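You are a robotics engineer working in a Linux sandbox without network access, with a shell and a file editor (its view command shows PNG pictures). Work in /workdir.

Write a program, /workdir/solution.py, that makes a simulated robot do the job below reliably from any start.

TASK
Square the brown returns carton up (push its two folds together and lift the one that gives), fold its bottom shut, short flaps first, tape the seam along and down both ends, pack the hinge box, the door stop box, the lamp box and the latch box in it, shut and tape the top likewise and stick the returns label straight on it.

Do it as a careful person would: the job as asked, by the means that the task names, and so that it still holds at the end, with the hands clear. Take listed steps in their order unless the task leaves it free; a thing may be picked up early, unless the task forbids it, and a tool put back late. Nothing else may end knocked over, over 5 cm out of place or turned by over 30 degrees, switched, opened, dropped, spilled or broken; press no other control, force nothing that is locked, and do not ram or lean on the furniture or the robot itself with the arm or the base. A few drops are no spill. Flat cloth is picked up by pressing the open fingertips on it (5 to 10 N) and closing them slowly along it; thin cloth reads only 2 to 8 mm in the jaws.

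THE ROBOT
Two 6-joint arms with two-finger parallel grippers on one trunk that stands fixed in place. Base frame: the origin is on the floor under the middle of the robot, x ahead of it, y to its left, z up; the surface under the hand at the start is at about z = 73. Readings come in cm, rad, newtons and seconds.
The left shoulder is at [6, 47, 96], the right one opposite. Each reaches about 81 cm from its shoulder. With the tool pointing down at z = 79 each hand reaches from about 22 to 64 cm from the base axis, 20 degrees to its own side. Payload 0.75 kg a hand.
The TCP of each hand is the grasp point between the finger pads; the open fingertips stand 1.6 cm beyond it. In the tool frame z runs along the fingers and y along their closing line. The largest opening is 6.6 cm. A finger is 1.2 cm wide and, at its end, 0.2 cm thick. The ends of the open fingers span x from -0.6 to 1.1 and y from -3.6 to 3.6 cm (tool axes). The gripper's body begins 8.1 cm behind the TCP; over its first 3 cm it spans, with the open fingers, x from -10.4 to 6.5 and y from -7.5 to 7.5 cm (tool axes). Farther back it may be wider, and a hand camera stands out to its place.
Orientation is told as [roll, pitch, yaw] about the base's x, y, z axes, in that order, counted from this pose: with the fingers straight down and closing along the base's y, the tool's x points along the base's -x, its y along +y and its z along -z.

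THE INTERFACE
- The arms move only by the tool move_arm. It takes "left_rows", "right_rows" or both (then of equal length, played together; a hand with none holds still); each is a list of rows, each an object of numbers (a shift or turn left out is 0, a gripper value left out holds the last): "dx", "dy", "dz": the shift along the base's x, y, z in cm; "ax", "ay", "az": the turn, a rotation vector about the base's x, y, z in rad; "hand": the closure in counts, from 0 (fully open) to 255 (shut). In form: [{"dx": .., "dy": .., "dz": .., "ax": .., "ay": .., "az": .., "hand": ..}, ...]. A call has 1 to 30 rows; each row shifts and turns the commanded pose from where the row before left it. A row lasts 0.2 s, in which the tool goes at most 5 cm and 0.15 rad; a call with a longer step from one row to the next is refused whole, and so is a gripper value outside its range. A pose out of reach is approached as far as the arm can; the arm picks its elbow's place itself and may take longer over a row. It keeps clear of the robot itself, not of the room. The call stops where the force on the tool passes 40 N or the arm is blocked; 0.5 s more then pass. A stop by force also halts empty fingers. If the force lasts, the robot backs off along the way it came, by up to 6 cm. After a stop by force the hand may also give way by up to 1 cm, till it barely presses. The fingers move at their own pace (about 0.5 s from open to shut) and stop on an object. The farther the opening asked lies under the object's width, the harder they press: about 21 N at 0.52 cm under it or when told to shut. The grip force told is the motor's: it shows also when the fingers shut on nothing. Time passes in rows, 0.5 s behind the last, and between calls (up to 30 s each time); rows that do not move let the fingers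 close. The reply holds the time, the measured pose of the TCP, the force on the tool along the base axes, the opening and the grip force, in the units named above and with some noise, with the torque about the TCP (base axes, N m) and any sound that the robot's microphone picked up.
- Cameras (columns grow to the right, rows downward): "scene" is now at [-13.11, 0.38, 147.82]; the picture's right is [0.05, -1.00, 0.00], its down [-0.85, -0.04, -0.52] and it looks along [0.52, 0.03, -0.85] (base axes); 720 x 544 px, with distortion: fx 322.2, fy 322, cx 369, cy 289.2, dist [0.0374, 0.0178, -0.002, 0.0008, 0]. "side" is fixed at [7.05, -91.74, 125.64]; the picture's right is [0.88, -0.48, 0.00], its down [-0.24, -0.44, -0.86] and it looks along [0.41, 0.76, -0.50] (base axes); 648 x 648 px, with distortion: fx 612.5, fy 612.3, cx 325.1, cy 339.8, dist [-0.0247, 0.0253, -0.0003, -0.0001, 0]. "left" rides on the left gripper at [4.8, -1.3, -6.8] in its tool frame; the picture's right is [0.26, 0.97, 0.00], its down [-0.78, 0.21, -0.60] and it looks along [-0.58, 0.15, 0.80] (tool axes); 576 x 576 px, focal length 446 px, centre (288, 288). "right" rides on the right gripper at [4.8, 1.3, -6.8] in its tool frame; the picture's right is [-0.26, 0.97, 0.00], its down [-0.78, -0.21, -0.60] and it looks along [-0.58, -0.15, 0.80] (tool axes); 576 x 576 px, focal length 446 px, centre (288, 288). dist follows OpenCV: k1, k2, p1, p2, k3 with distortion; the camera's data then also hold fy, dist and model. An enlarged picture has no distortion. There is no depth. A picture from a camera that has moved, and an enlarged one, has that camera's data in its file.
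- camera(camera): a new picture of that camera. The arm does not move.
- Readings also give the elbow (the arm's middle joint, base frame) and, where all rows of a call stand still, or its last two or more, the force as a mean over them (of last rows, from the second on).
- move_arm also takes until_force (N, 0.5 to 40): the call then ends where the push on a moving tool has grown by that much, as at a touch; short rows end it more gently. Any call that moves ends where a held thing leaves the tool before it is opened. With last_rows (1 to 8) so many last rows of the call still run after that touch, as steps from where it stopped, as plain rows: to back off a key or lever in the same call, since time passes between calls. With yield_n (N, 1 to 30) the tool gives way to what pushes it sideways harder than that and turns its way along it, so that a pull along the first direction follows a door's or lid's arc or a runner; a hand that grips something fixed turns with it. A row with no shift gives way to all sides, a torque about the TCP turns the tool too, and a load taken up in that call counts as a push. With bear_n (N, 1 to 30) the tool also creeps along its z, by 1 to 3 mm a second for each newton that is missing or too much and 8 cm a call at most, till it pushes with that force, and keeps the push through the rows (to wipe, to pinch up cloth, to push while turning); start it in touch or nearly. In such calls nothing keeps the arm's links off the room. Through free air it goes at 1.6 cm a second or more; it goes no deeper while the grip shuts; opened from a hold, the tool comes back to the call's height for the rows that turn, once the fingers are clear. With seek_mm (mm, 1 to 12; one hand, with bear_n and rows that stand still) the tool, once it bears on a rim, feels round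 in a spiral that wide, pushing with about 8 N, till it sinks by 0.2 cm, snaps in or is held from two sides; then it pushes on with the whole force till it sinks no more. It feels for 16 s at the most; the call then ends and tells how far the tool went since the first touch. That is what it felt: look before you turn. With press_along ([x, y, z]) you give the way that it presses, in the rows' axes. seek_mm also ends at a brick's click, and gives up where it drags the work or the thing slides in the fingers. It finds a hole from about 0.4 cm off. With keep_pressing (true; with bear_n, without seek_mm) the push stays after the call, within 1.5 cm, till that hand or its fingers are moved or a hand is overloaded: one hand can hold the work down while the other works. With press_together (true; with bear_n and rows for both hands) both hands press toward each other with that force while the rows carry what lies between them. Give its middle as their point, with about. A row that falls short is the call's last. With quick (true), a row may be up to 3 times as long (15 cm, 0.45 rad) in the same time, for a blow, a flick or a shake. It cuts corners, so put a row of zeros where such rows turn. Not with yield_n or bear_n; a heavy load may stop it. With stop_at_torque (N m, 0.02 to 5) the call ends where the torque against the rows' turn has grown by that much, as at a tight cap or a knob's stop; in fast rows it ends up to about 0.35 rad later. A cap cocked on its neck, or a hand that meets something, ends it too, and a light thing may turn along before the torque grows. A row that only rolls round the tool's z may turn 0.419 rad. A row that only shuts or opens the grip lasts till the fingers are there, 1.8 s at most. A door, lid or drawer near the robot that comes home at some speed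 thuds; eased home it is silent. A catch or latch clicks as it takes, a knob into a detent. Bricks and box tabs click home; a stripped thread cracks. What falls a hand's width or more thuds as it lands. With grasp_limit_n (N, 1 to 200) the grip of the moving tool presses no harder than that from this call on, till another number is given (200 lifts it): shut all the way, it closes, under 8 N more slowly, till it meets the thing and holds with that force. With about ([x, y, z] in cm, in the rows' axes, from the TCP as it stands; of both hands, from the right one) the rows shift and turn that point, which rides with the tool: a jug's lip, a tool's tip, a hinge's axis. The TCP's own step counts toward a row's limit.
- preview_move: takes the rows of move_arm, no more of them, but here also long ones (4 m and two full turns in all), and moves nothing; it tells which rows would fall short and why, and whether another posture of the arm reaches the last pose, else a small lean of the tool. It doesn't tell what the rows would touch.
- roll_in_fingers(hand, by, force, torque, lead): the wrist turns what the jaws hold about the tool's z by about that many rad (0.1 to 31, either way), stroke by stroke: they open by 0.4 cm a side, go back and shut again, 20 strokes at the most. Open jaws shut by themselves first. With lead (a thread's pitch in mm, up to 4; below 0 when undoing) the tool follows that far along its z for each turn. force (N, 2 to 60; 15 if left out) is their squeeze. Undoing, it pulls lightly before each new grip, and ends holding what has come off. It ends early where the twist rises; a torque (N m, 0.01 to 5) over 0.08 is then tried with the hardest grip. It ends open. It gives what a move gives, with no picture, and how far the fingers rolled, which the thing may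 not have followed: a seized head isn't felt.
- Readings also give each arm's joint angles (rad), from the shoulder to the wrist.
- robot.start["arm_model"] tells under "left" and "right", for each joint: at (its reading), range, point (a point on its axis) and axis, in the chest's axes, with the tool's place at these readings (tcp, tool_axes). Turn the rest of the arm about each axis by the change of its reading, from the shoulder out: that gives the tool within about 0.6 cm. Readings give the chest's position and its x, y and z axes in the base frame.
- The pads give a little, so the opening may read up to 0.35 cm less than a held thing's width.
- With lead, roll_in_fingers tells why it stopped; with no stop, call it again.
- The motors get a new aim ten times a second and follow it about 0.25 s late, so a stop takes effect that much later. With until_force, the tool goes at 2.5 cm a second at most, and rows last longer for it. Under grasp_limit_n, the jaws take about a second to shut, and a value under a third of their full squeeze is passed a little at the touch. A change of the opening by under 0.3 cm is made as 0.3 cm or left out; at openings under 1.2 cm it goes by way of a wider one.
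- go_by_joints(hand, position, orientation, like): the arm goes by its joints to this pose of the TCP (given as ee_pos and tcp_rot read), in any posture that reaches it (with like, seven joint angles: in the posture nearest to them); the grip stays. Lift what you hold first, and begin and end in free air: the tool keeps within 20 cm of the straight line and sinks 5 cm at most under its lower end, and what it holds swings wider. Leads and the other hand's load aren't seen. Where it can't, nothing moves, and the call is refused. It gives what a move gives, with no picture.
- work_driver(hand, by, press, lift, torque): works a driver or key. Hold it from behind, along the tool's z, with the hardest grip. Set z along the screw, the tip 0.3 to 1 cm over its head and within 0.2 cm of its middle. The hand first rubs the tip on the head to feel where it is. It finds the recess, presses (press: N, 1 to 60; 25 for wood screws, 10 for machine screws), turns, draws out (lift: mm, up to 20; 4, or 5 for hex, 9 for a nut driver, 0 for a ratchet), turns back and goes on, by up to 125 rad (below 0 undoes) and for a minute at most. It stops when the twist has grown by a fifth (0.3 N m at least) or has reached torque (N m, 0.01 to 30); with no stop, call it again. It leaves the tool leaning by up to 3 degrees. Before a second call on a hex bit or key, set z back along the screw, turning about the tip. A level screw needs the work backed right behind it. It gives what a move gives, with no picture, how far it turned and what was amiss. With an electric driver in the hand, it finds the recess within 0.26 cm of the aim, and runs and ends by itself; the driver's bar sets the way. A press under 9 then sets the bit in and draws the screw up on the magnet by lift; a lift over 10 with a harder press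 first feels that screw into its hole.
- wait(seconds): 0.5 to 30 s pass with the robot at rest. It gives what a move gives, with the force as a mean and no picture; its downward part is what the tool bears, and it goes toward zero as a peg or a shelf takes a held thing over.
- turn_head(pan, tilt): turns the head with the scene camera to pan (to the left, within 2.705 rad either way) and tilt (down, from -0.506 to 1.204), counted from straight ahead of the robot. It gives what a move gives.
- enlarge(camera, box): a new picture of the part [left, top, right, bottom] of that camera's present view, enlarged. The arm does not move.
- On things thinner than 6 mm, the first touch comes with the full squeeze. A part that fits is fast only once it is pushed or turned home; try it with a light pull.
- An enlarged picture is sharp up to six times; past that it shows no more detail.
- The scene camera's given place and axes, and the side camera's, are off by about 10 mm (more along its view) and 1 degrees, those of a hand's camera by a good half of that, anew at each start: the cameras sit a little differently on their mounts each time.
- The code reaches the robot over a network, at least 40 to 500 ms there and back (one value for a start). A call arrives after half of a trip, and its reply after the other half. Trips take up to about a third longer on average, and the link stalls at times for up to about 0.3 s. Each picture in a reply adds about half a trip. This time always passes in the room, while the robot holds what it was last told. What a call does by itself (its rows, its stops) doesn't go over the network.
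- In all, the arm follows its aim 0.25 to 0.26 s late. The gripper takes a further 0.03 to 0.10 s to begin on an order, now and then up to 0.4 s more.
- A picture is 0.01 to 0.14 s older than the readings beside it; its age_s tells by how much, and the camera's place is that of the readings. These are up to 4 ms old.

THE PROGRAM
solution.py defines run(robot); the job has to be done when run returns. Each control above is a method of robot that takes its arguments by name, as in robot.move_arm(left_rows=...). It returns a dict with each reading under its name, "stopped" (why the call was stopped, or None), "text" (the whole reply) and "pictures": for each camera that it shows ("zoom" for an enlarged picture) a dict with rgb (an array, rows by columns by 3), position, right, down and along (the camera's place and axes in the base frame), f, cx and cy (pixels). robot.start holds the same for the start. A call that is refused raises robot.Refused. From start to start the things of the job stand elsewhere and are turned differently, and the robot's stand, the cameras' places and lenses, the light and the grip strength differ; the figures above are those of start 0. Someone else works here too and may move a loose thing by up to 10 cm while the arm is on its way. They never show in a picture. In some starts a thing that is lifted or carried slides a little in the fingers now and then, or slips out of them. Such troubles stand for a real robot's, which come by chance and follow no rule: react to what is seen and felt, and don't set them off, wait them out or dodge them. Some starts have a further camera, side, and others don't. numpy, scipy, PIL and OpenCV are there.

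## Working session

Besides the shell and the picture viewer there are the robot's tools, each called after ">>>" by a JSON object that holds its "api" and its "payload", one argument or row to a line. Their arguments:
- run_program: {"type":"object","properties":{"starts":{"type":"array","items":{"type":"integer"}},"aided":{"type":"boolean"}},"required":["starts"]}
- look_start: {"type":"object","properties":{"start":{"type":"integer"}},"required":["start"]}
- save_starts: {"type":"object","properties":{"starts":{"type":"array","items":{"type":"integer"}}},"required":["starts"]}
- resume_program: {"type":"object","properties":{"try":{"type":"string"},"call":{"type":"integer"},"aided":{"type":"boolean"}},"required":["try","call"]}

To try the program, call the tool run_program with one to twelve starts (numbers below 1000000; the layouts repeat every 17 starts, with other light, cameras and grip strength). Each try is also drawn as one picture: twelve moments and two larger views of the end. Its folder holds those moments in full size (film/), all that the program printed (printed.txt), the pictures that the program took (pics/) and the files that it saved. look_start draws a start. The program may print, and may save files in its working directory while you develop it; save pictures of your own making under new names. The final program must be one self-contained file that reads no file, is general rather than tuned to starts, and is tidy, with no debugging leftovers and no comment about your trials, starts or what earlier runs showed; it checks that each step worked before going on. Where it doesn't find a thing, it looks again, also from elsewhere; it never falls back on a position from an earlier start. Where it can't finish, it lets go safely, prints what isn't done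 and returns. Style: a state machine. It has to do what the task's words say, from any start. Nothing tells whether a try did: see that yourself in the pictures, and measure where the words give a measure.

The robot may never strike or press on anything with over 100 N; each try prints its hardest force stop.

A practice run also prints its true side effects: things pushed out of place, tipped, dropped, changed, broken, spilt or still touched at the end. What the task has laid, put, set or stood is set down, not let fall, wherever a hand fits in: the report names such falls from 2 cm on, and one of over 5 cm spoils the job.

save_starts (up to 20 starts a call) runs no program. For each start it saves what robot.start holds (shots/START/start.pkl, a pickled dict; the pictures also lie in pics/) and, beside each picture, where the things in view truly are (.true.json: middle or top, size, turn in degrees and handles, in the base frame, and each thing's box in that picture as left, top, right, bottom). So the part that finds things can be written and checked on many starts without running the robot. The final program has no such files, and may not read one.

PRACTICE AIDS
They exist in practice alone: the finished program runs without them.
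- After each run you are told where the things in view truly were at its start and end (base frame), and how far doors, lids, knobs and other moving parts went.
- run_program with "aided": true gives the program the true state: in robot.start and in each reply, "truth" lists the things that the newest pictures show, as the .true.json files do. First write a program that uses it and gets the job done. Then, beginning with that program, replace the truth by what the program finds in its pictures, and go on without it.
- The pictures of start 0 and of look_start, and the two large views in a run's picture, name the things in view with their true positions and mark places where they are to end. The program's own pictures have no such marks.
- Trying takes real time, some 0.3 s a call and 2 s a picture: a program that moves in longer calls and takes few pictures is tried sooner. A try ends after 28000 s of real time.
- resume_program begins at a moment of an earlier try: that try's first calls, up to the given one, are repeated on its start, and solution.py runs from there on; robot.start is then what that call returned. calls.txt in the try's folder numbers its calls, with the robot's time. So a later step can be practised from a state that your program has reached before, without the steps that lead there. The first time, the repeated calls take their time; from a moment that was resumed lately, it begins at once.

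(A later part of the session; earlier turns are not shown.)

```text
truly, at the start (base frame, cm): brown returns carton middle [43.9, -12.5, 73.2], turned -90.0 degrees; hinge box middle [34.7, 18.7, 74.9], turned -89.0 degrees; brown returns carton inside top [39.5, -12.5, 81.8], turned -90.0 degrees; door stop box middle [34.8, 8.5, 75.4], turned -89.0 degrees; lamp box middle [42.5, 18.7, 76.3], turned -89.0 degrees; latch box middle [42.8, 8.5, 75.1], turned -89.0 degrees; returns label middle [58.1, 14.8, 80.5], turned -124.0 degrees; spares tray middle [38.7, 13.5, 73.6], turned -89.0 degrees; brown returns carton left bottom flap middle [34.9, -9.0, 73.9], turned to 0.0 degrees (shut 90.0, open 0.0); brown returns carton front bottom flap middle [34.5, -12.5, 73.2], turned to 0.0 degrees (shut 90.0, open 0.0); brown returns carton back bottom flap middle [34.7, -29.5, 74.2], turned to 0.0 degrees (shut 90.0, open 0.0); brown returns carton left wall middle [43.9, -8.9, 73.9], turned to 2.0 degrees (shut 90.0, open 0.0); label feeder middle [60.2, 13.4, 76.7], turned -124.0 degrees; brown returns carton back wall middle [44.1, -29.4, 74.2], turned to 178.0 degrees (shut 90.0, open 0.0); brown returns carton right bottom flap middle [35.1, -33.0, 73.5], turned to -0.0 degrees (shut 90.0, open 0.0); brown returns carton right wall middle [44.1, -33.0, 73.5], turned to 2.0 degrees (shut 90.0, open 0.0)
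truly, at the end (base frame, cm): hinge box middle [34.7, 18.7, 74.9], turned -89.0 degrees; brown returns carton inside top [39.9, -9.6, 81.9], turned -91.0 degrees; door stop box middle [34.8, 8.5, 75.4], turned -89.0 degrees; lamp box middle [42.5, 18.7, 76.3], turned -89.0 degrees; latch box middle [42.8, 8.5, 75.1], turned -89.0 degrees; returns label middle [58.1, 14.8, 80.5], turned -124.0 degrees; blue tape gun middle [49.9, -49.0, 75.9], turned 11.0 degrees; brown returns carton right bottom flap middle [34.9, -30.0, 73.5], turned to -0.1 degrees (shut 90.0, open 0.0); brown returns carton back bottom flap middle [34.6, -26.5, 74.1], turned to 0.4 degrees (shut 90.0, open 0.0); brown returns carton right wall middle [43.8, -30.3, 73.5], turned to 2.0 degrees (shut 90.0, open 0.0); brown returns carton back wall middle [43.9, -26.7, 74.2], turned to 178.0 degrees (shut 90.0, open 0.0); brown returns carton right top flap middle [52.8, -30.5, 73.5], turned to 1.0 degrees (shut 90.0, open 0.0)
truly, parts that move: brown returns carton left bottom flap turns from 90 (shut) to 0 (open) degrees: 0 at the start, 0 to 0.4 on the way, 0.4 at the end; brown returns carton front bottom flap turns from 90 (shut) to 0 (open) degrees: 0 at the start, -0.1 to 0.1 on the way, 0.1 at the end; brown returns carton back bottom flap turns from 90 (shut) to 0 (open) degrees: 0 at the start, -1.1 to 0.4 on the way, 0.4 at the end; brown returns carton left wall turns from 90 (shut) to 0 (open) degrees: 2 at the start, 2 to 2 on the way, 2 at the end; brown returns carton back wall turns from 90 (shut) to 0 (open) degrees: 178 at the start, 178 to 178 on the way, 178 at the end; brown returns carton right bottom flap turns from 90 (shut) to 0 (open) degrees: -0 at the start, -0.1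 to -0 on the way, -0.1 at the end; brown returns carton right wall turns from 90 (shut) to 0 (open) degrees: 2 at the start, 2 to 2 on the way, 2 at the end; brown returns carton left top flap turns from 90 (shut) to 0 (open) degrees: 0 at the start, -0.1 to 0 on the way, -0.1 at the end
Traceback (most recent call last):
  File "solution.py", line 2964, in run
    raise RuntimeError('development build')
RuntimeError: development build

start 2: the program crashed; ended at 522 s after 346 calls; force stops 0; side effects: none; picture: runs/114_start2/film.png
truly, at the start (base frame, cm): brown returns carton middle [37.4, -9.4, 73.2], turned -93.0 degrees; hinge box middle [29.4, 10.7, 74.9], turned 3.0 degrees; brown returns carton inside top [32.9, -9.1, 81.8], turned -93.0 degrees; door stop box middle [39.6, 11.2, 75.4], turned 3.0 degrees; lamp box middle [29.0, 18.5, 76.3], turned 3.0 degrees; latch box middle [39.2, 19.2, 75.1], turned 3.0 degrees; returns label middle [52.4, 18.9, 80.5], turned -77.0 degrees; spares tray middle [34.4, 15.0, 73.6], turned 3.0 degrees; label feeder middle [54.9, 19.4, 76.7], turned -77.0 degrees; brown returns carton left bottom flap middle [28.6, -5.4, 73.9], turned to 0.0 degrees (shut 90.0, open 0.0); brown returns carton left wall middle [37.6, -5.9, 73.9], turned to 2.0 degrees (shut 90.0, open 0.0); brown returns carton front bottom flap middle [28.0, -8.9, 73.2], turned to 0.0 degrees (shut 90.0, open 0.0); brown returns carton back wall middle [36.5, -26.3, 74.2], turned to 178.0 degrees (shut 90.0, open 0.0); brown returns carton back bottom flap middle [27.1, -25.8, 74.2], turned to 0.0 degrees (shut 90.0, open 0.0); brown returns carton left top flap middle [46.6, -6.3, 73.9], turned to 0.0 degrees (shut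 90.0, open 0.0); brown returns carton front top flap middle [46.8, -9.9, 73.2], turned to 0.0 degrees (shut 90.0, open 0.0)
truly, at the end (base frame, cm): brown returns carton middle [37.5, -9.4, 73.2], turned -117.0 degrees; hinge box middle [29.4, 10.7, 74.9], turned 3.0 degrees; brown returns carton inside top [33.5, -7.3, 81.9], turned -117.0 degrees; door stop box middle [39.6, 11.2, 75.4], turned 3.0 degrees; lamp box middle [29.0, 18.5, 76.3], turned 3.0 degrees; latch box middle [39.2, 19.2, 75.1], turned 3.0 degrees; returns label middle [52.4, 18.9, 80.5], turned -77.0 degrees; blue tape gun middle [44.0, -52.4, 75.9], turned 13.0 degrees; brown returns carton right top flap middle [36.1, -31.7, 73.5], turned to -0.1 degrees (shut 90.0, open 0.0); brown returns carton back top flap middle [38.0, -28.8, 74.1], turned to 0.4 degrees (shut 90.0, open 0.0); brown returns carton back wall middle [29.7, -24.5, 74.2], turned to 178.0 degrees (shut 90.0, open 0.0); brown returns carton back bottom flap middle [21.4, -20.1, 74.1], turned to 0.3 degrees (shut 90.0, open 0.0)
truly, parts that move: brown returns carton left bottom flap turns from 90 (shut) to 0 (open) degrees: 0 at the start, 0 to 0.2 on the way, 0.2 at the end; brown returns carton left wall turns from 90 (shut) to 0 (open) degrees: 2 at the start, 2 to 2 on the way, 2 at the end; brown returns carton front bottom flap turns from 90 (shut) to 0 (open) degrees: 0 at the start, 0 to 0 on the way, -0 at the end; brown returns carton back wall turns from 90 (shut) to 0 (open) degrees: 178 at the start, 178 to 178 on the way, 178 at the end; brown returns carton back bottom flap turns from 90 (shut) to 0 (open) degrees: 0 at the start, 0 to 0.3 on the way, 0.3 at the end; brown returns carton left top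 flap turns from 90 (shut) to 0 (open) degrees: 0 at the start, 0 to 0.1 on the way, 0.1 at the end; brown returns carton front top flap turns from 90 (shut) to 0 (open) degrees: 0 at the start, 0 to 0 on the way, 0 at the end; brown returns carton back top flap turns from 90 (shut) to 0 (open) degrees: 0 at the start, 0 to 0.4 on the way, 0.4 at the end
Traceback (most recent call last):
  File "solution.py", line 2964, in run
    raise RuntimeError('development build')
RuntimeError: development build

start 4: the program crashed; ended at 733 s after 599 calls; force stops 7, the hardest at 51 N; side effects: none; picture: runs/114_start4/film.png
truly, at the start (base frame, cm): brown returns carton middle [46.1, -14.3, 73.2], turned -106.0 degrees; hinge box middle [29.7, 10.4, 74.9], turned 8.0 degrees; brown returns carton inside top [41.8, -13.1, 81.8], turned -106.0 degrees; door stop box middle [39.8, 11.8, 75.4], turned 8.0 degrees; lamp box middle [28.6, 18.1, 76.3], turned 8.0 degrees; latch box middle [38.7, 19.7, 75.1], turned 8.0 degrees; returns label middle [52.4, 7.9, 80.5], turned -78.0 degrees; spares tray middle [34.3, 15.1, 73.6], turned 8.0 degrees; brown returns carton back bottom flap middle [32.5, -28.1, 74.2], turned to 0.0 degrees (shut 90.0, open 0.0); brown returns carton back wall middle [41.5, -30.6, 74.2], turned to 178.0 degrees (shut 90.0, open 0.0); brown returns carton front bottom flap middle [37.1, -11.7, 73.2], turned to 0.0 degrees (shut 90.0, open 0.0); brown returns carton left bottom flap middle [38.4, -8.5, 73.9], turned to 0.0 degrees (shut 90.0, open 0.0); brown returns carton right bottom flap middle [31.9, -31.6, 73.5], turned to -0.0 degrees (shut 90.0, open 0.0); brown returns carton left wall middle [47.1, -10.9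, 73.9], turned to 2.0 degrees (shut 90.0, open 0.0); brown returns carton right wall middle [40.6, -34.0, 73.5], turned to 2.0 degrees (shut 90.0, open 0.0); label feeder middle [55.0, 8.4, 76.7], turned -78.0 degrees
truly, at the end (base frame, cm): hinge box middle [29.7, 10.4, 74.9], turned 8.0 degrees; brown returns carton inside top [40.6, -10.7, 81.8], turned -99.0 degrees; door stop box middle [39.8, 11.8, 75.4], turned 8.0 degrees; lamp box middle [28.6, 18.1, 76.3], turned 8.0 degrees; latch box middle [38.7, 19.7, 75.1], turned 8.0 degrees; returns label middle [52.4, 7.9, 80.5], turned -78.0 degrees; blue tape gun middle [44.9, -60.3, 75.9], turned 1.0 degrees; brown returns carton right bottom flap middle [33.0, -30.3, 73.5], turned to 0.0 degrees (shut 90.0, open 0.0); brown returns carton right wall middle [41.9, -31.7, 73.5], turned to 2.0 degrees (shut 90.0, open 0.0); brown returns carton back bottom flap middle [33.2, -26.7, 74.2], turned to 0.1 degrees (shut 90.0, open 0.0); brown returns carton back wall middle [42.4, -28.2, 74.2], turned to 178.0 degrees (shut 90.0, open 0.0); brown returns carton right top flap middle [50.8, -33.0, 73.5], turned to 0.2 degrees (shut 90.0, open 0.0); brown returns carton back top flap middle [51.7, -29.6, 74.2], turned to 0.1 degrees (shut 90.0, open 0.0)
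truly, parts that move: brown returns carton back bottom flap turns from 90 (shut) to 0 (open) degrees: 0 at the start, 0 to 0.1 on the way, 0.1 at the end; brown returns carton back wall turns from 90 (shut) to 0 (open) degrees: 178 at the start, 178 to 178 on the way, 178 at the end; brown returns carton front bottom flap turns from 90 (shut) to 0 (open) degrees: 0 at the start, 0 to 0 on the way, 0 at the end; brown returns carton left bottom flap turns from 90 (shut) to 0 (open) degrees: 0 at the start, 0 to 0 on the way, 0 at the end; brown returns carton right bottom flap turns from 90 (shut) to 0 (open) degrees: -0 at the start, -0 to -0 on the way, 0 at the end; brown returns carton left wall turns from 90 (shut) to 0 (open) degrees: 2 at the start, 2 to 2 on the way, 2 at the end; brown returns carton right wall turns from 90 (shut) to 0 (open) degrees: 2 at the start, 2 to 2 on the way, 2 at the end; brown returns carton back top flap turns from 90 (shut) to 0 (open) degrees: 0 at the start, 0 to 0.1 on the way, 0.1 at the end
Traceback (most recent call last):
  File "solution.py", line 2964, in run
    raise RuntimeError('development build')
RuntimeError: development build

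start 11: the program crashed; ended at 789 s after 938 calls; force stops 4, the hardest at 43 N; side effects: returns gun is still touched; picture: runs/114_start11/film.png
truly, at the start (base frame, cm): brown returns carton middle [41.1, -25.9, 73.2], turned -65.0 degrees; hinge box middle [36.5, 5.3, 74.9], turned 85.0 degrees; brown returns carton inside top [37.1, -27.7, 81.8], turned -65.0 degrees; door stop box middle [37.4, 15.5, 75.4], turned 85.0 degrees; lamp box middle [28.7, 6.0, 76.3], turned 85.0 degrees; latch box middle [29.4, 16.2, 75.1], turned 85.0 degrees; returns label middle [49.1, 4.7, 80.5], turned -69.0 degrees; spares tray middle [33.0, 10.9, 73.6], turned 85.0 degrees; label feeder middle [51.6, 5.6, 76.7], turned -69.0 degrees; brown returns carton left bottom flap middle [31.5, -26.4, 73.9], turned to 0.0 degrees (shut 90.0, open 0.0); brown returns carton left wall middle [39.7, -22.7, 73.9], turned to 2.0 degrees (shut 90.0, open 0.0); brown returns carton front bottom flap middle [32.6, -29.8, 73.2], turned to 0.0 degrees (shut 90.0, open 0.0); brown returns carton left top flap middle [47.8, -18.9, 73.9], turned to 0.0 degrees (shut 90.0, open 0.0); brown returns carton front top flap middle [49.7, -21.9, 73.2], turned to 0.0 degrees (shut 90.0, open 0.0); brown returns carton back bottom flap middle [39.7, -45.2, 74.2], turned to 0.0 degrees (shut 90.0, open 0.0); brown returns carton back wall middle [48.2, -41.3, 74.2], turned to 178.0 degrees (shut 90.0, open 0.0)
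truly, at the end (base frame, cm): brown returns carton middle [41.1, -25.9, 73.2], turned -65.0 degrees; hinge box middle [36.5, 5.3, 74.9], turned 85.0 degrees; brown returns carton inside top [37.1, -27.8, 81.9], turned -65.0 degrees; door stop box middle [37.4, 15.5, 75.4], turned 85.0 degrees; lamp box middle [28.7, 6.0, 76.3], turned 85.0 degrees; latch box middle [29.4, 16.2, 75.1], turned 85.0 degrees; returns label middle [49.1, 4.7, 80.5], turned -69.0 degrees; blue tape gun middle [37.5, -70.3, 75.9], turned 67.0 degrees; brown returns carton right bottom flap middle [41.7, -48.3, 73.5], turned to -0.1 degrees (shut 90.0, open 0.0); brown returns carton back bottom flap middle [39.8, -45.3, 74.1], turned to 0.4 degrees (shut 90.0, open 0.0); brown returns carton right wall middle [49.8, -44.5, 73.5], turned to 2.0 degrees (shut 90.0, open 0.0); brown returns carton back wall middle [48.3, -41.3, 74.2], turned to 178.0 degrees (shut 90.0, open 0.0); brown returns carton right top flap middle [57.9, -40.7, 73.5], turned to 0.0 degrees (shut 90.0, open 0.0); brown returns carton back top flap middle [56.8, -37.3, 74.1], turned to 0.1 degrees (shut 90.0, open 0.0); brown returns carton front bottom flap middle [32.6, -29.9, 73.2], turned to -0.0 degrees (shut 90.0, open 0.0); brown returns carton left bottom flap middle [31.5, -26.6, 73.9], turned to 0.1 degrees (shut 90.0, open 0.0)
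truly, parts that move: brown returns carton left bottom flap turns from 90 (shut) to 0 (open) degrees: 0 at the start, 0 to 0.1 on the way, 0.1 at the end; brown returns carton left wall turns from 90 (shut) to 0 (open) degrees: 2 at the start, 2 to 2 on the way, 2 at the end; brown returns carton front bottom flap turns from 90 (shut) to 0 (open) degrees: 0 at the start, 0 to 0 on the way, -0 at the end; brown returns carton left top flap turns from 90 (shut) to 0 (open) degrees: 0 at the start, 0 to 0 on the way, 0 at the end; brown returns carton front top flap turns from 90 (shut) to 0 (open) degrees: 0 at the start, 0 to 0 on the way, 0 at the end; brown returns carton back bottom flap turns from 90 (shut) to 0 (open) degrees: 0 at the start, 0 to 0.4 on the way, 0.4 at the end; brown returns carton back wall turns from 90 (shut) to 0 (open) degrees: 178 at the start, 178 to 178 on the way, 178 at the end; brown returns carton right bottom flap turns from 90 (shut) to 0 (open) degrees: -0 at the start, -0.1 to -0 on the way, -0.1 at the end
Traceback (most recent call last):
  File "solution.py", line 2964, in run
    raise RuntimeError('development build')
RuntimeError: development build

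start 5: the program crashed; ended at 325 s after 224 calls; force stops 0; side effects: none; picture: runs/114_start5/film.png
truly, at the start (base frame, cm): brown returns carton middle [46.9, -21.0, 73.2], turned -90.0 degrees; hinge box middle [36.1, 9.9, 74.9], turned 12.0 degrees; brown returns carton inside top [42.4, -21.0, 81.8], turned -90.0 degrees; door stop box middle [46.1, 12.0, 75.4], turned 12.0 degrees; lamp box middle [34.5, 17.5, 76.3], turned 12.0 degrees; latch box middle [44.5, 19.8, 75.1], turned 12.0 degrees; returns label middle [59.0, 9.5, 80.5], turned -65.0 degrees; brown returns carton left bottom flap middle [37.9, -17.6, 73.9], turned to 0.0 degrees (shut 90.0, open 0.0); brown returns carton front bottom flap middle [37.5, -21.1, 73.2], turned to 0.0 degrees (shut 90.0, open 0.0); brown returns carton left wall middle [46.9, -17.5, 73.9], turned to 2.0 degrees (shut 90.0, open 0.0); spares tray middle [40.4, 14.9, 73.6], turned 12.0 degrees; brown returns carton left top flap middle [55.9, -17.5, 73.9], turned to 0.0 degrees (shut 90.0, open 0.0); brown returns carton front top flap middle [56.3, -21.0, 73.2], turned to 0.0 degrees (shut 90.0, open 0.0); brown returns carton back bottom flap middle [37.6, -38.1, 74.2], turned to 0.0 degrees (shut 90.0, open 0.0); brown returns carton back wall middle [47.0, -38.0, 74.2], turned to 178.0 degrees (shut 90.0, open 0.0); label feeder middle [61.4, 10.6, 76.7], turned -65.0 degrees
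truly, at the end (base frame, cm): brown returns carton middle [46.1, -20.6, 73.2], turned -87.0 degrees; hinge box middle [36.1, 9.9, 74.9], turned 12.0 degrees; brown returns carton inside top [41.7, -20.8, 81.8], turned -87.0 degrees; door stop box middle [46.1, 12.0, 75.4], turned 12.0 degrees; lamp box middle [34.5, 17.5, 76.3], turned 12.0 degrees; latch box middle [44.5, 19.8, 75.1], turned 12.0 degrees; returns label middle [59.0, 9.5, 80.5], turned -65.0 degrees; brown returns carton back bottom flap middle [37.7, -38.1, 74.2], turned to -0.4 degrees (shut 90.0, open 0.0); brown returns carton back wall middle [47.0, -37.6, 74.2], turned to 178.0 degrees (shut 90.0, open 0.0); blue tape gun middle [56.2, -66.9, 75.7], turned 1.0 degrees; brown returns carton back top flap middle [56.4, -37.1, 74.2], turned to -0.1 degrees (shut 90.0, open 0.0); brown returns carton front bottom flap middle [36.8, -21.1, 73.2], turned to 0.9 degrees (shut 90.0, open 0.0)
truly, parts that move: brown returns carton left bottom flap turns from 90 (shut) to 0 (open) degrees: 0 at the start, -0.8 to 0 on the way, -0.8 at the end; brown returns carton front bottom flap turns from 90 (shut) to 0 (open) degrees: 0 at the start, 0 to 0.9 on the way, 0.9 at the end; brown returns carton left wall turns from 90 (shut) to 0 (open) degrees: 2 at the start, 2 to 2 on the way, 2 at the end; brown returns carton left top flap turns from 90 (shut) to 0 (open) degrees: 0 at the start, 0 to 0.2 on the way, 0.2 at the end; brown returns carton front top flap turns from 90 (shut) to 0 (open) degrees: 0 at the start, 0 to 0.1 on the way, 0.1 at the end; brown returns carton back bottom flap turns from 90 (shut) to 0 (open) degrees: 0 at the start, -0.4 to 0 on the way, -0.4 at the end; brown returns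 carton back wall turns from 90 (shut) to 0 (open) degrees: 178 at the start, 178 to 178 on the way, 178 at the end; brown returns carton back top flap turns from 90 (shut) to 0 (open) degrees: 0 at the start, -0.1 to 0 on the way, -0.1 at the end
Traceback (most recent call last):
  File "solution.py", line 2964, in run
    raise RuntimeError('development build')
RuntimeError: development build

start 0: the program crashed; ended at 638 s after 738 calls; force stops 0; side effects: none; picture: runs/114_start0/film.png
truly, at the start (base frame, cm): brown returns carton middle [37.9, -21.5, 73.2], turned -76.0 degrees; hinge box middle [30.6, 16.3, 74.9], turned -87.0 degrees; brown returns carton inside top [33.5, -22.6, 81.8], turned -76.0 degrees; door stop box middle [31.1, 6.1, 75.4], turned -87.0 degrees; lamp box middle [38.4, 16.7, 76.3], turned -87.0 degrees; latch box middle [39.1, 6.6, 75.1], turned -87.0 degrees; returns label middle [50.4, 1.5, 80.5], turned -61.0 degrees; brown returns carton left wall middle [37.0, -18.1, 73.9], turned to 2.0 degrees (shut 90.0, open 0.0); brown returns carton left bottom flap middle [28.3, -20.2, 73.9], turned to 0.0 degrees (shut 90.0, open 0.0); brown returns carton front bottom flap middle [28.8, -23.7, 73.2], turned to 0.0 degrees (shut 90.0, open 0.0); brown returns carton left top flap middle [45.8, -16.0, 73.9], turned to 0.0 degrees (shut 90.0, open 0.0); brown returns carton front top flap middle [47.0, -19.3, 73.2], turned to 0.0 degrees (shut 90.0, open 0.0); spares tray middle [34.9, 11.3, 73.6], turned -87.0 degrees; label feeder middle [52.7, 2.8, 76.7], turned -61.0 degrees; brown returns carton back wall middle [41.9, -38.1, 74.2], turned to 178.0 degrees (shut 90.0, open 0.0); brown returns carton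 back bottom flap middle [32.7, -40.3, 74.2], turned to 0.0 degrees (shut 90.0, open 0.0)
truly, at the end (base frame, cm): hinge box middle [30.6, 16.3, 74.9], turned -87.0 degrees; brown returns carton inside top [33.5, -22.6, 81.8], turned -76.0 degrees; door stop box middle [31.1, 6.1, 75.4], turned -87.0 degrees; lamp box middle [38.4, 16.7, 76.3], turned -87.0 degrees; latch box middle [39.1, 6.6, 75.1], turned -87.0 degrees; returns label middle [50.4, 1.5, 80.5], turned -61.0 degrees; blue tape gun middle [25.2, -72.3, 77.0], turned 120.0 degrees; brown returns carton right bottom flap middle [33.9, -43.6, 73.5], turned to -0.0 degrees (shut 90.0, open 0.0); brown returns carton right wall middle [42.7, -41.5, 73.5], turned to 2.0 degrees (shut 90.0, open 0.0); brown returns carton back bottom flap middle [32.7, -40.3, 74.2], turned to 0.0 degrees (shut 90.0, open 0.0); brown returns carton back wall middle [41.9, -38.1, 74.2], turned to 178.0 degrees (shut 90.0, open 0.0); brown returns carton right top flap middle [51.4, -39.4, 73.5], turned to -0.0 degrees (shut 90.0, open 0.0); brown returns carton back top flap middle [51.0, -35.8, 74.2], turned to 0.0 degrees (shut 90.0, open 0.0)
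truly, parts that move: brown returns carton left wall turns from 90 (shut) to 0 (open) degrees: 2 at the start, 2 to 2 on the way, 2 at the end; brown returns carton left bottom flap turns from 90 (shut) to 0 (open) degrees: 0 at the start, 0 to 0 on the way, 0 at the end; brown returns carton front bottom flap turns from 90 (shut) to 0 (open) degrees: 0 at the start, 0 to 0 on the way, 0 at the end; brown returns carton left top flap turns from 90 (shut) to 0 (open) degrees: 0 at the start, 0 to 0 on the way, 0 at the end; brown returns carton front top flap turns from 90 (shut) to 0 (open) degrees: 0 at the start, 0 to 0 on the way, 0 at the end; brown returns carton back wall turns from 90 (shut) to 0 (open) degrees: 178 at the start, 178 to 178 on the way, 178 at the end; brown returns carton back bottom flap turns from 90 (shut) to 0 (open) degrees: 0 at the start, 0 to 0 on the way, 0 at the end; brown returns carton back top flap turns from 90 (shut) to 0 (open) degrees: 0 at the start, 0 to 0 on the way, 0 at the end
Traceback (most recent call last):
  File "solution.py", line 2964, in run
    raise RuntimeError('development build')
RuntimeError: development build

start 13: the program crashed; ended at 420 s after 240 calls; force stops 0; side effects: none; picture: runs/114_start13/film.png
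truly, at the start (base frame, cm): brown returns carton middle [50.0, -15.8, 73.2], turned -107.0 degrees; hinge box middle [43.9, 16.2, 74.9], turned 90.0 degrees; brown returns carton inside top [45.7, -14.5, 81.8], turned -107.0 degrees; door stop box middle [43.8, 26.4, 75.4], turned 90.0 degrees; lamp box middle [36.1, 16.2, 76.3], turned 90.0 degrees; latch box middle [35.8, 26.4, 75.1], turned 90.0 degrees; returns label middle [57.8, 10.4, 80.5], turned -75.0 degrees; spares tray middle [39.9, 21.4, 73.6], turned 90.0 degrees; brown returns carton left bottom flap middle [42.4, -9.8, 73.9], turned to 0.0 degrees (shut 90.0, open 0.0); brown returns carton front bottom flap middle [41.0, -13.1, 73.2], turned to 0.0 degrees (shut 90.0, open 0.0); label feeder middle [60.3, 11.1, 76.7], turned -75.0 degrees; brown returns carton left wall middle [51.0, -12.4, 73.9], turned to 2.0 degrees (shut 90.0, open 0.0); brown returns carton back bottom flap middle [36.0, -29.3, 74.2], turned to 0.0 degrees (shut 90.0, open 0.0); brown returns carton right bottom flap middle [35.4, -32.8, 73.5], turned to -0.0 degrees (shut 90.0, open 0.0); brown returns carton back wall middle [45.0, -32.0, 74.2], turned to 178.0 degrees (shut 90.0, open 0.0); brown returns carton left top flap middle [59.6, -15.1, 73.9], turned to 0.0 degrees (shut 90.0, open 0.0)
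truly, at the end (base frame, cm): brown returns carton middle [50.2, -12.0, 73.2], turned -103.0 degrees; hinge box middle [43.9, 16.2, 74.9], turned 90.0 degrees; brown returns carton inside top [45.9, -11.0, 81.9], turned -103.0 degrees; door stop box middle [43.8, 26.4, 75.4], turned 90.0 degrees; lamp box middle [36.1, 16.2, 76.3], turned 90.0 degrees; latch box middle [35.8, 26.4, 75.1], turned 90.0 degrees; returns label middle [57.8, 10.4, 80.5], turned -75.0 degrees; blue tape gun middle [44.6, -53.4, 75.9], turned 10.0 degrees; brown returns carton right bottom flap middle [36.7, -29.9, 73.5], turned to -0.1 degrees (shut 90.0, open 0.0); brown returns carton right wall middle [45.4, -32.0, 73.5], turned to 2.0 degrees (shut 90.0, open 0.0); brown returns carton back bottom flap middle [37.1, -26.3, 74.1], turned to 0.5 degrees (shut 90.0, open 0.0); brown returns carton back wall middle [46.3, -28.5, 74.2], turned to 178.0 degrees (shut 90.0, open 0.0); spares tray middle [39.9, 21.4, 73.6], turned 90.0 degrees; brown returns carton right top flap middle [54.2, -34.0, 73.5], turned to 0.9 degrees (shut 90.0, open 0.0)
truly, parts that move: brown returns carton left bottom flap turns from 90 (shut) to 0 (open) degrees: 0 at the start, 0 to 0.2 on the way, -0 at the end; brown returns carton front bottom flap turns from 90 (shut) to 0 (open) degrees: 0 at the start, -0.1 to 0.2 on the way, 0 at the end; brown returns carton left wall turns from 90 (shut) to 0 (open) degrees: 2 at the start, 2 to 2 on the way, 2 at the end; brown returns carton back bottom flap turns from 90 (shut) to 0 (open) degrees: 0 at the start, 0 to 0.5 on the way, 0.5 at the end; brown returns carton right bottom flap turns from 90 (shut) to 0 (open) degrees: -0 at the start, -0.1 to 0.1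 on the way, -0.1 at the end; brown returns carton back wall turns from 90 (shut) to 0 (open) degrees: 178 at the start, 178 to 178 on the way, 178 at the end; brown returns carton left top flap turns from 90 (shut) to 0 (open) degrees: 0 at the start, -0.3 to 0 on the way, -0.3 at the end; brown returns carton front top flap turns from 90 (shut) to 0 (open) degrees: 0 at the start, 0 to 0.2 on the way, 0.2 at the end
Traceback (most recent call last):
  File "solution.py", line 2964, in run
    raise RuntimeError('development build')
RuntimeError: development build

start 7: the program crashed; ended at 1040 s after 756 calls; force stops 1, the hardest at 50 N; side effects: returns gun is still touched; picture: runs/114_start7/film.png
truly, at the start (base frame, cm): brown returns carton middle [45.1, -24.9, 73.2], turned -78.0 degrees; hinge box middle [42.0, 8.3, 74.9], turned 96.0 degrees; brown returns carton inside top [40.7, -25.8, 81.8], turned -78.0 degrees; door stop box middle [40.9, 18.4, 75.4], turned 96.0 degrees; lamp box middle [34.2, 7.4, 76.3], turned 96.0 degrees; latch box middle [32.9, 17.5, 75.1], turned 96.0 degrees; returns label middle [51.8, 9.9, 80.5], turned -83.0 degrees; spares tray middle [37.4, 13.0, 73.6], turned 96.0 degrees; label feeder middle [54.4, 10.2, 76.7], turned -83.0 degrees; brown returns carton front bottom flap middle [35.9, -26.8, 73.2], turned to 0.0 degrees (shut 90.0, open 0.0); brown returns carton left bottom flap middle [35.6, -23.3, 73.9], turned to 0.0 degrees (shut 90.0, open 0.0); brown returns carton back bottom flap middle [39.4, -43.5, 74.2], turned to 0.0 degrees (shut 90.0, open 0.0); brown returns carton left wall middle [44.4, -21.5, 73.9], turned to 2.0 degrees (shut 90.0, open 0.0); brown returns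 carton back wall middle [48.6, -41.5, 74.2], turned to 178.0 degrees (shut 90.0, open 0.0); brown returns carton right bottom flap middle [40.5, -46.8, 73.5], turned to -0.0 degrees (shut 90.0, open 0.0); brown returns carton left top flap middle [53.2, -19.6, 73.9], turned to 0.0 degrees (shut 90.0, open 0.0)
truly, at the end (base frame, cm): brown returns carton middle [44.9, -24.8, 73.2], turned -78.0 degrees; hinge box middle [42.0, 8.3, 74.9], turned 96.0 degrees; brown returns carton inside top [40.5, -25.7, 81.8], turned -78.0 degrees; door stop box middle [40.9, 18.4, 75.4], turned 96.0 degrees; lamp box middle [34.2, 7.4, 76.3], turned 96.0 degrees; latch box middle [32.9, 17.5, 75.1], turned 96.0 degrees; returns label middle [51.8, 9.9, 80.5], turned -83.0 degrees; blue tape gun middle [25.8, -54.3, 87.5], turned -94.0 degrees; brown returns carton back bottom flap middle [39.3, -43.4, 74.1], turned to 0.4 degrees (shut 90.0, open 0.0); brown returns carton right bottom flap middle [40.4, -46.7, 73.5], turned to 0.0 degrees (shut 90.0, open 0.0); brown returns carton back wall middle [48.5, -41.4, 74.2], turned to 178.0 degrees (shut 90.0, open 0.0); brown returns carton front bottom flap middle [35.7, -26.8, 73.2], turned to 0.3 degrees (shut 90.0, open 0.0); brown returns carton left bottom flap middle [35.3, -23.2, 73.9], turned to -0.0 degrees (shut 90.0, open 0.0); brown returns carton back top flap middle [57.6, -39.4, 74.1], turned to 0.3 degrees (shut 90.0, open 0.0)
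truly, parts that move: brown returns carton front bottom flap turns from 90 (shut) to 0 (open) degrees: 0 at the start, 0 to 0.4 on the way, 0.3 at the end; brown returns carton left bottom flap turns from 90 (shut) to 0 (open) degrees: 0 at the start, 0 to 0 on the way, -0 at the end; brown returns carton back bottom flap turns from 90 (shut) to 0 (open) degrees: 0 at the start, 0 to 0.4 on the way, 0.4 at the end; brown returns carton left wall turns from 90 (shut) to 0 (open) degrees: 2 at the start, 2 to 2 on the way, 2 at the end; brown returns carton back wall turns from 90 (shut) to 0 (open) degrees: 178 at the start, 178 to 178 on the way, 178 at the end; brown returns carton right bottom flap turns from 90 (shut) to 0 (open) degrees: -0 at the start, -0 to -0 on the way, 0 at the end; brown returns carton left top flap turns from 90 (shut) to 0 (open) degrees: 0 at the start, 0 to 0 on the way, 0 at the end; brown returns carton front top flap turns from 90 (shut) to 0 (open) degrees: 0 at the start, 0 to 0.3 on the way, 0.2 at the end
Traceback (most recent call last):
  File "solution.py", line 2964, in run
    raise RuntimeError('development build')
RuntimeError: development build

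start 15: the program crashed; ended at 427 s after 215 calls; force stops 0; side effects: none; picture: runs/114_start15/film.png
truly, at the start (base frame, cm): brown returns carton middle [45.1, -15.0, 73.2], turned -90.0 degrees; hinge box middle [41.2, 13.1, 74.9], turned 75.0 degrees; brown returns carton inside top [40.6, -15.0, 81.8], turned -90.0 degrees; door stop box middle [43.9, 23.0, 75.4], turned 75.0 degrees; lamp box middle [33.7, 15.2, 76.3], turned 75.0 degrees; latch box middle [36.2, 25.1, 75.1], turned 75.0 degrees; returns label middle [58.4, 6.0, 80.5], turned -90.0 degrees; brown returns carton left bottom flap middle [36.1, -11.5, 73.9], turned to 0.0 degrees (shut 90.0, open 0.0); brown returns carton front bottom flap middle [35.7, -15.0, 73.2], turned to 0.0 degrees (shut 90.0, open 0.0); brown returns carton left wall middle [45.0, -11.5, 73.9], turned to 2.0 degrees (shut 90.0, open 0.0); brown returns carton back bottom flap middle [35.7, -32.0, 74.2], turned to 0.0 degrees (shut 90.0, open 0.0); brown returns carton back wall middle [45.1, -32.0, 74.2], turned to 178.0 degrees (shut 90.0, open 0.0); brown returns carton left top flap middle [54.0, -11.4, 73.9], turned to 0.0 degrees (shut 90.0, open 0.0); brown returns carton front top flap middle [54.4, -14.9, 73.2], turned to 0.0 degrees (shut 90.0, open 0.0); brown returns carton back top flap middle [54.5, -31.9, 74.2], turned to 0.0 degrees (shut 90.0, open 0.0); spares tray middle [38.7, 19.2, 73.6], turned 75.0 degrees
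truly, at the end (base frame, cm): brown returns carton middle [45.1, -15.0, 73.2], turned -90.0 degrees; hinge box middle [41.2, 13.1, 74.9], turned 75.0 degrees; brown returns carton inside top [40.6, -15.0, 81.8], turned -90.0 degrees; door stop box middle [43.9, 23.0, 75.4], turned 75.0 degrees; lamp box middle [33.7, 15.2, 76.3], turned 75.0 degrees; latch box middle [36.2, 25.1, 75.1], turned 75.0 degrees; returns label middle [58.4, 6.0, 80.5], turned -90.0 degrees; brown returns carton right bottom flap middle [36.1, -35.5, 73.5], turned to -0.0 degrees (shut 90.0, open 0.0); brown returns carton back bottom flap middle [35.7, -32.0, 74.2], turned to 0.0 degrees (shut 90.0, open 0.0); blue tape gun middle [49.0, -61.3, 75.9], turned 4.0 degrees; brown returns carton right wall middle [45.1, -35.5, 73.5], turned to 2.0 degrees (shut 90.0, open 0.0); brown returns carton back wall middle [45.1, -32.0, 74.2], turned to 178.0 degrees (shut 90.0, open 0.0); brown returns carton right top flap middle [54.1, -35.4, 73.5], turned to -0.0 degrees (shut 90.0, open 0.0); spares tray middle [38.7, 19.2, 73.6], turned 75.0 degrees; brown returns carton back top flap middle [54.5, -31.9, 74.2], turned to 0.0 degrees (shut 90.0, open 0.0)
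truly, parts that move: brown returns carton left bottom flap turns from 90 (shut) to 0 (open) degrees: 0 at the start, 0 to 0 on the way, 0 at the end; brown returns carton front bottom flap turns from 90 (shut) to 0 (open) degrees: 0 at the start, 0 to 0 on the way, 0 at the end; brown returns carton left wall turns from 90 (shut) to 0 (open) degrees: 2 at the start, 2 to 2 on the way, 2 at the end; brown returns carton back bottom flap turns from 90 (shut) to 0 (open) degrees: 0 at the start, 0 to 0 on the way, 0 at the end; brown returns carton back wall turns from 90 (shut) to 0 (open) degrees: 178 at the start, 178 to 178 on the way, 178 at the end; brown returns carton left top flap turns from 90 (shut) to 0 (open) degrees: 0 at the start, 0 to 0 on the way, 0 at the end; brown returns carton front top flap turns from 90 (shut) to 0 (open) degrees: 0 at the start, 0 to 0 on the way, 0 at the end; brown returns carton back top flap turns from 90 (shut) to 0 (open) degrees: 0 at the start, 0 to 0 on the way, 0 at the end
Traceback (most recent call last):
  File "solution.py", line 2964, in run
    raise RuntimeError('development build')
RuntimeError: development build
```

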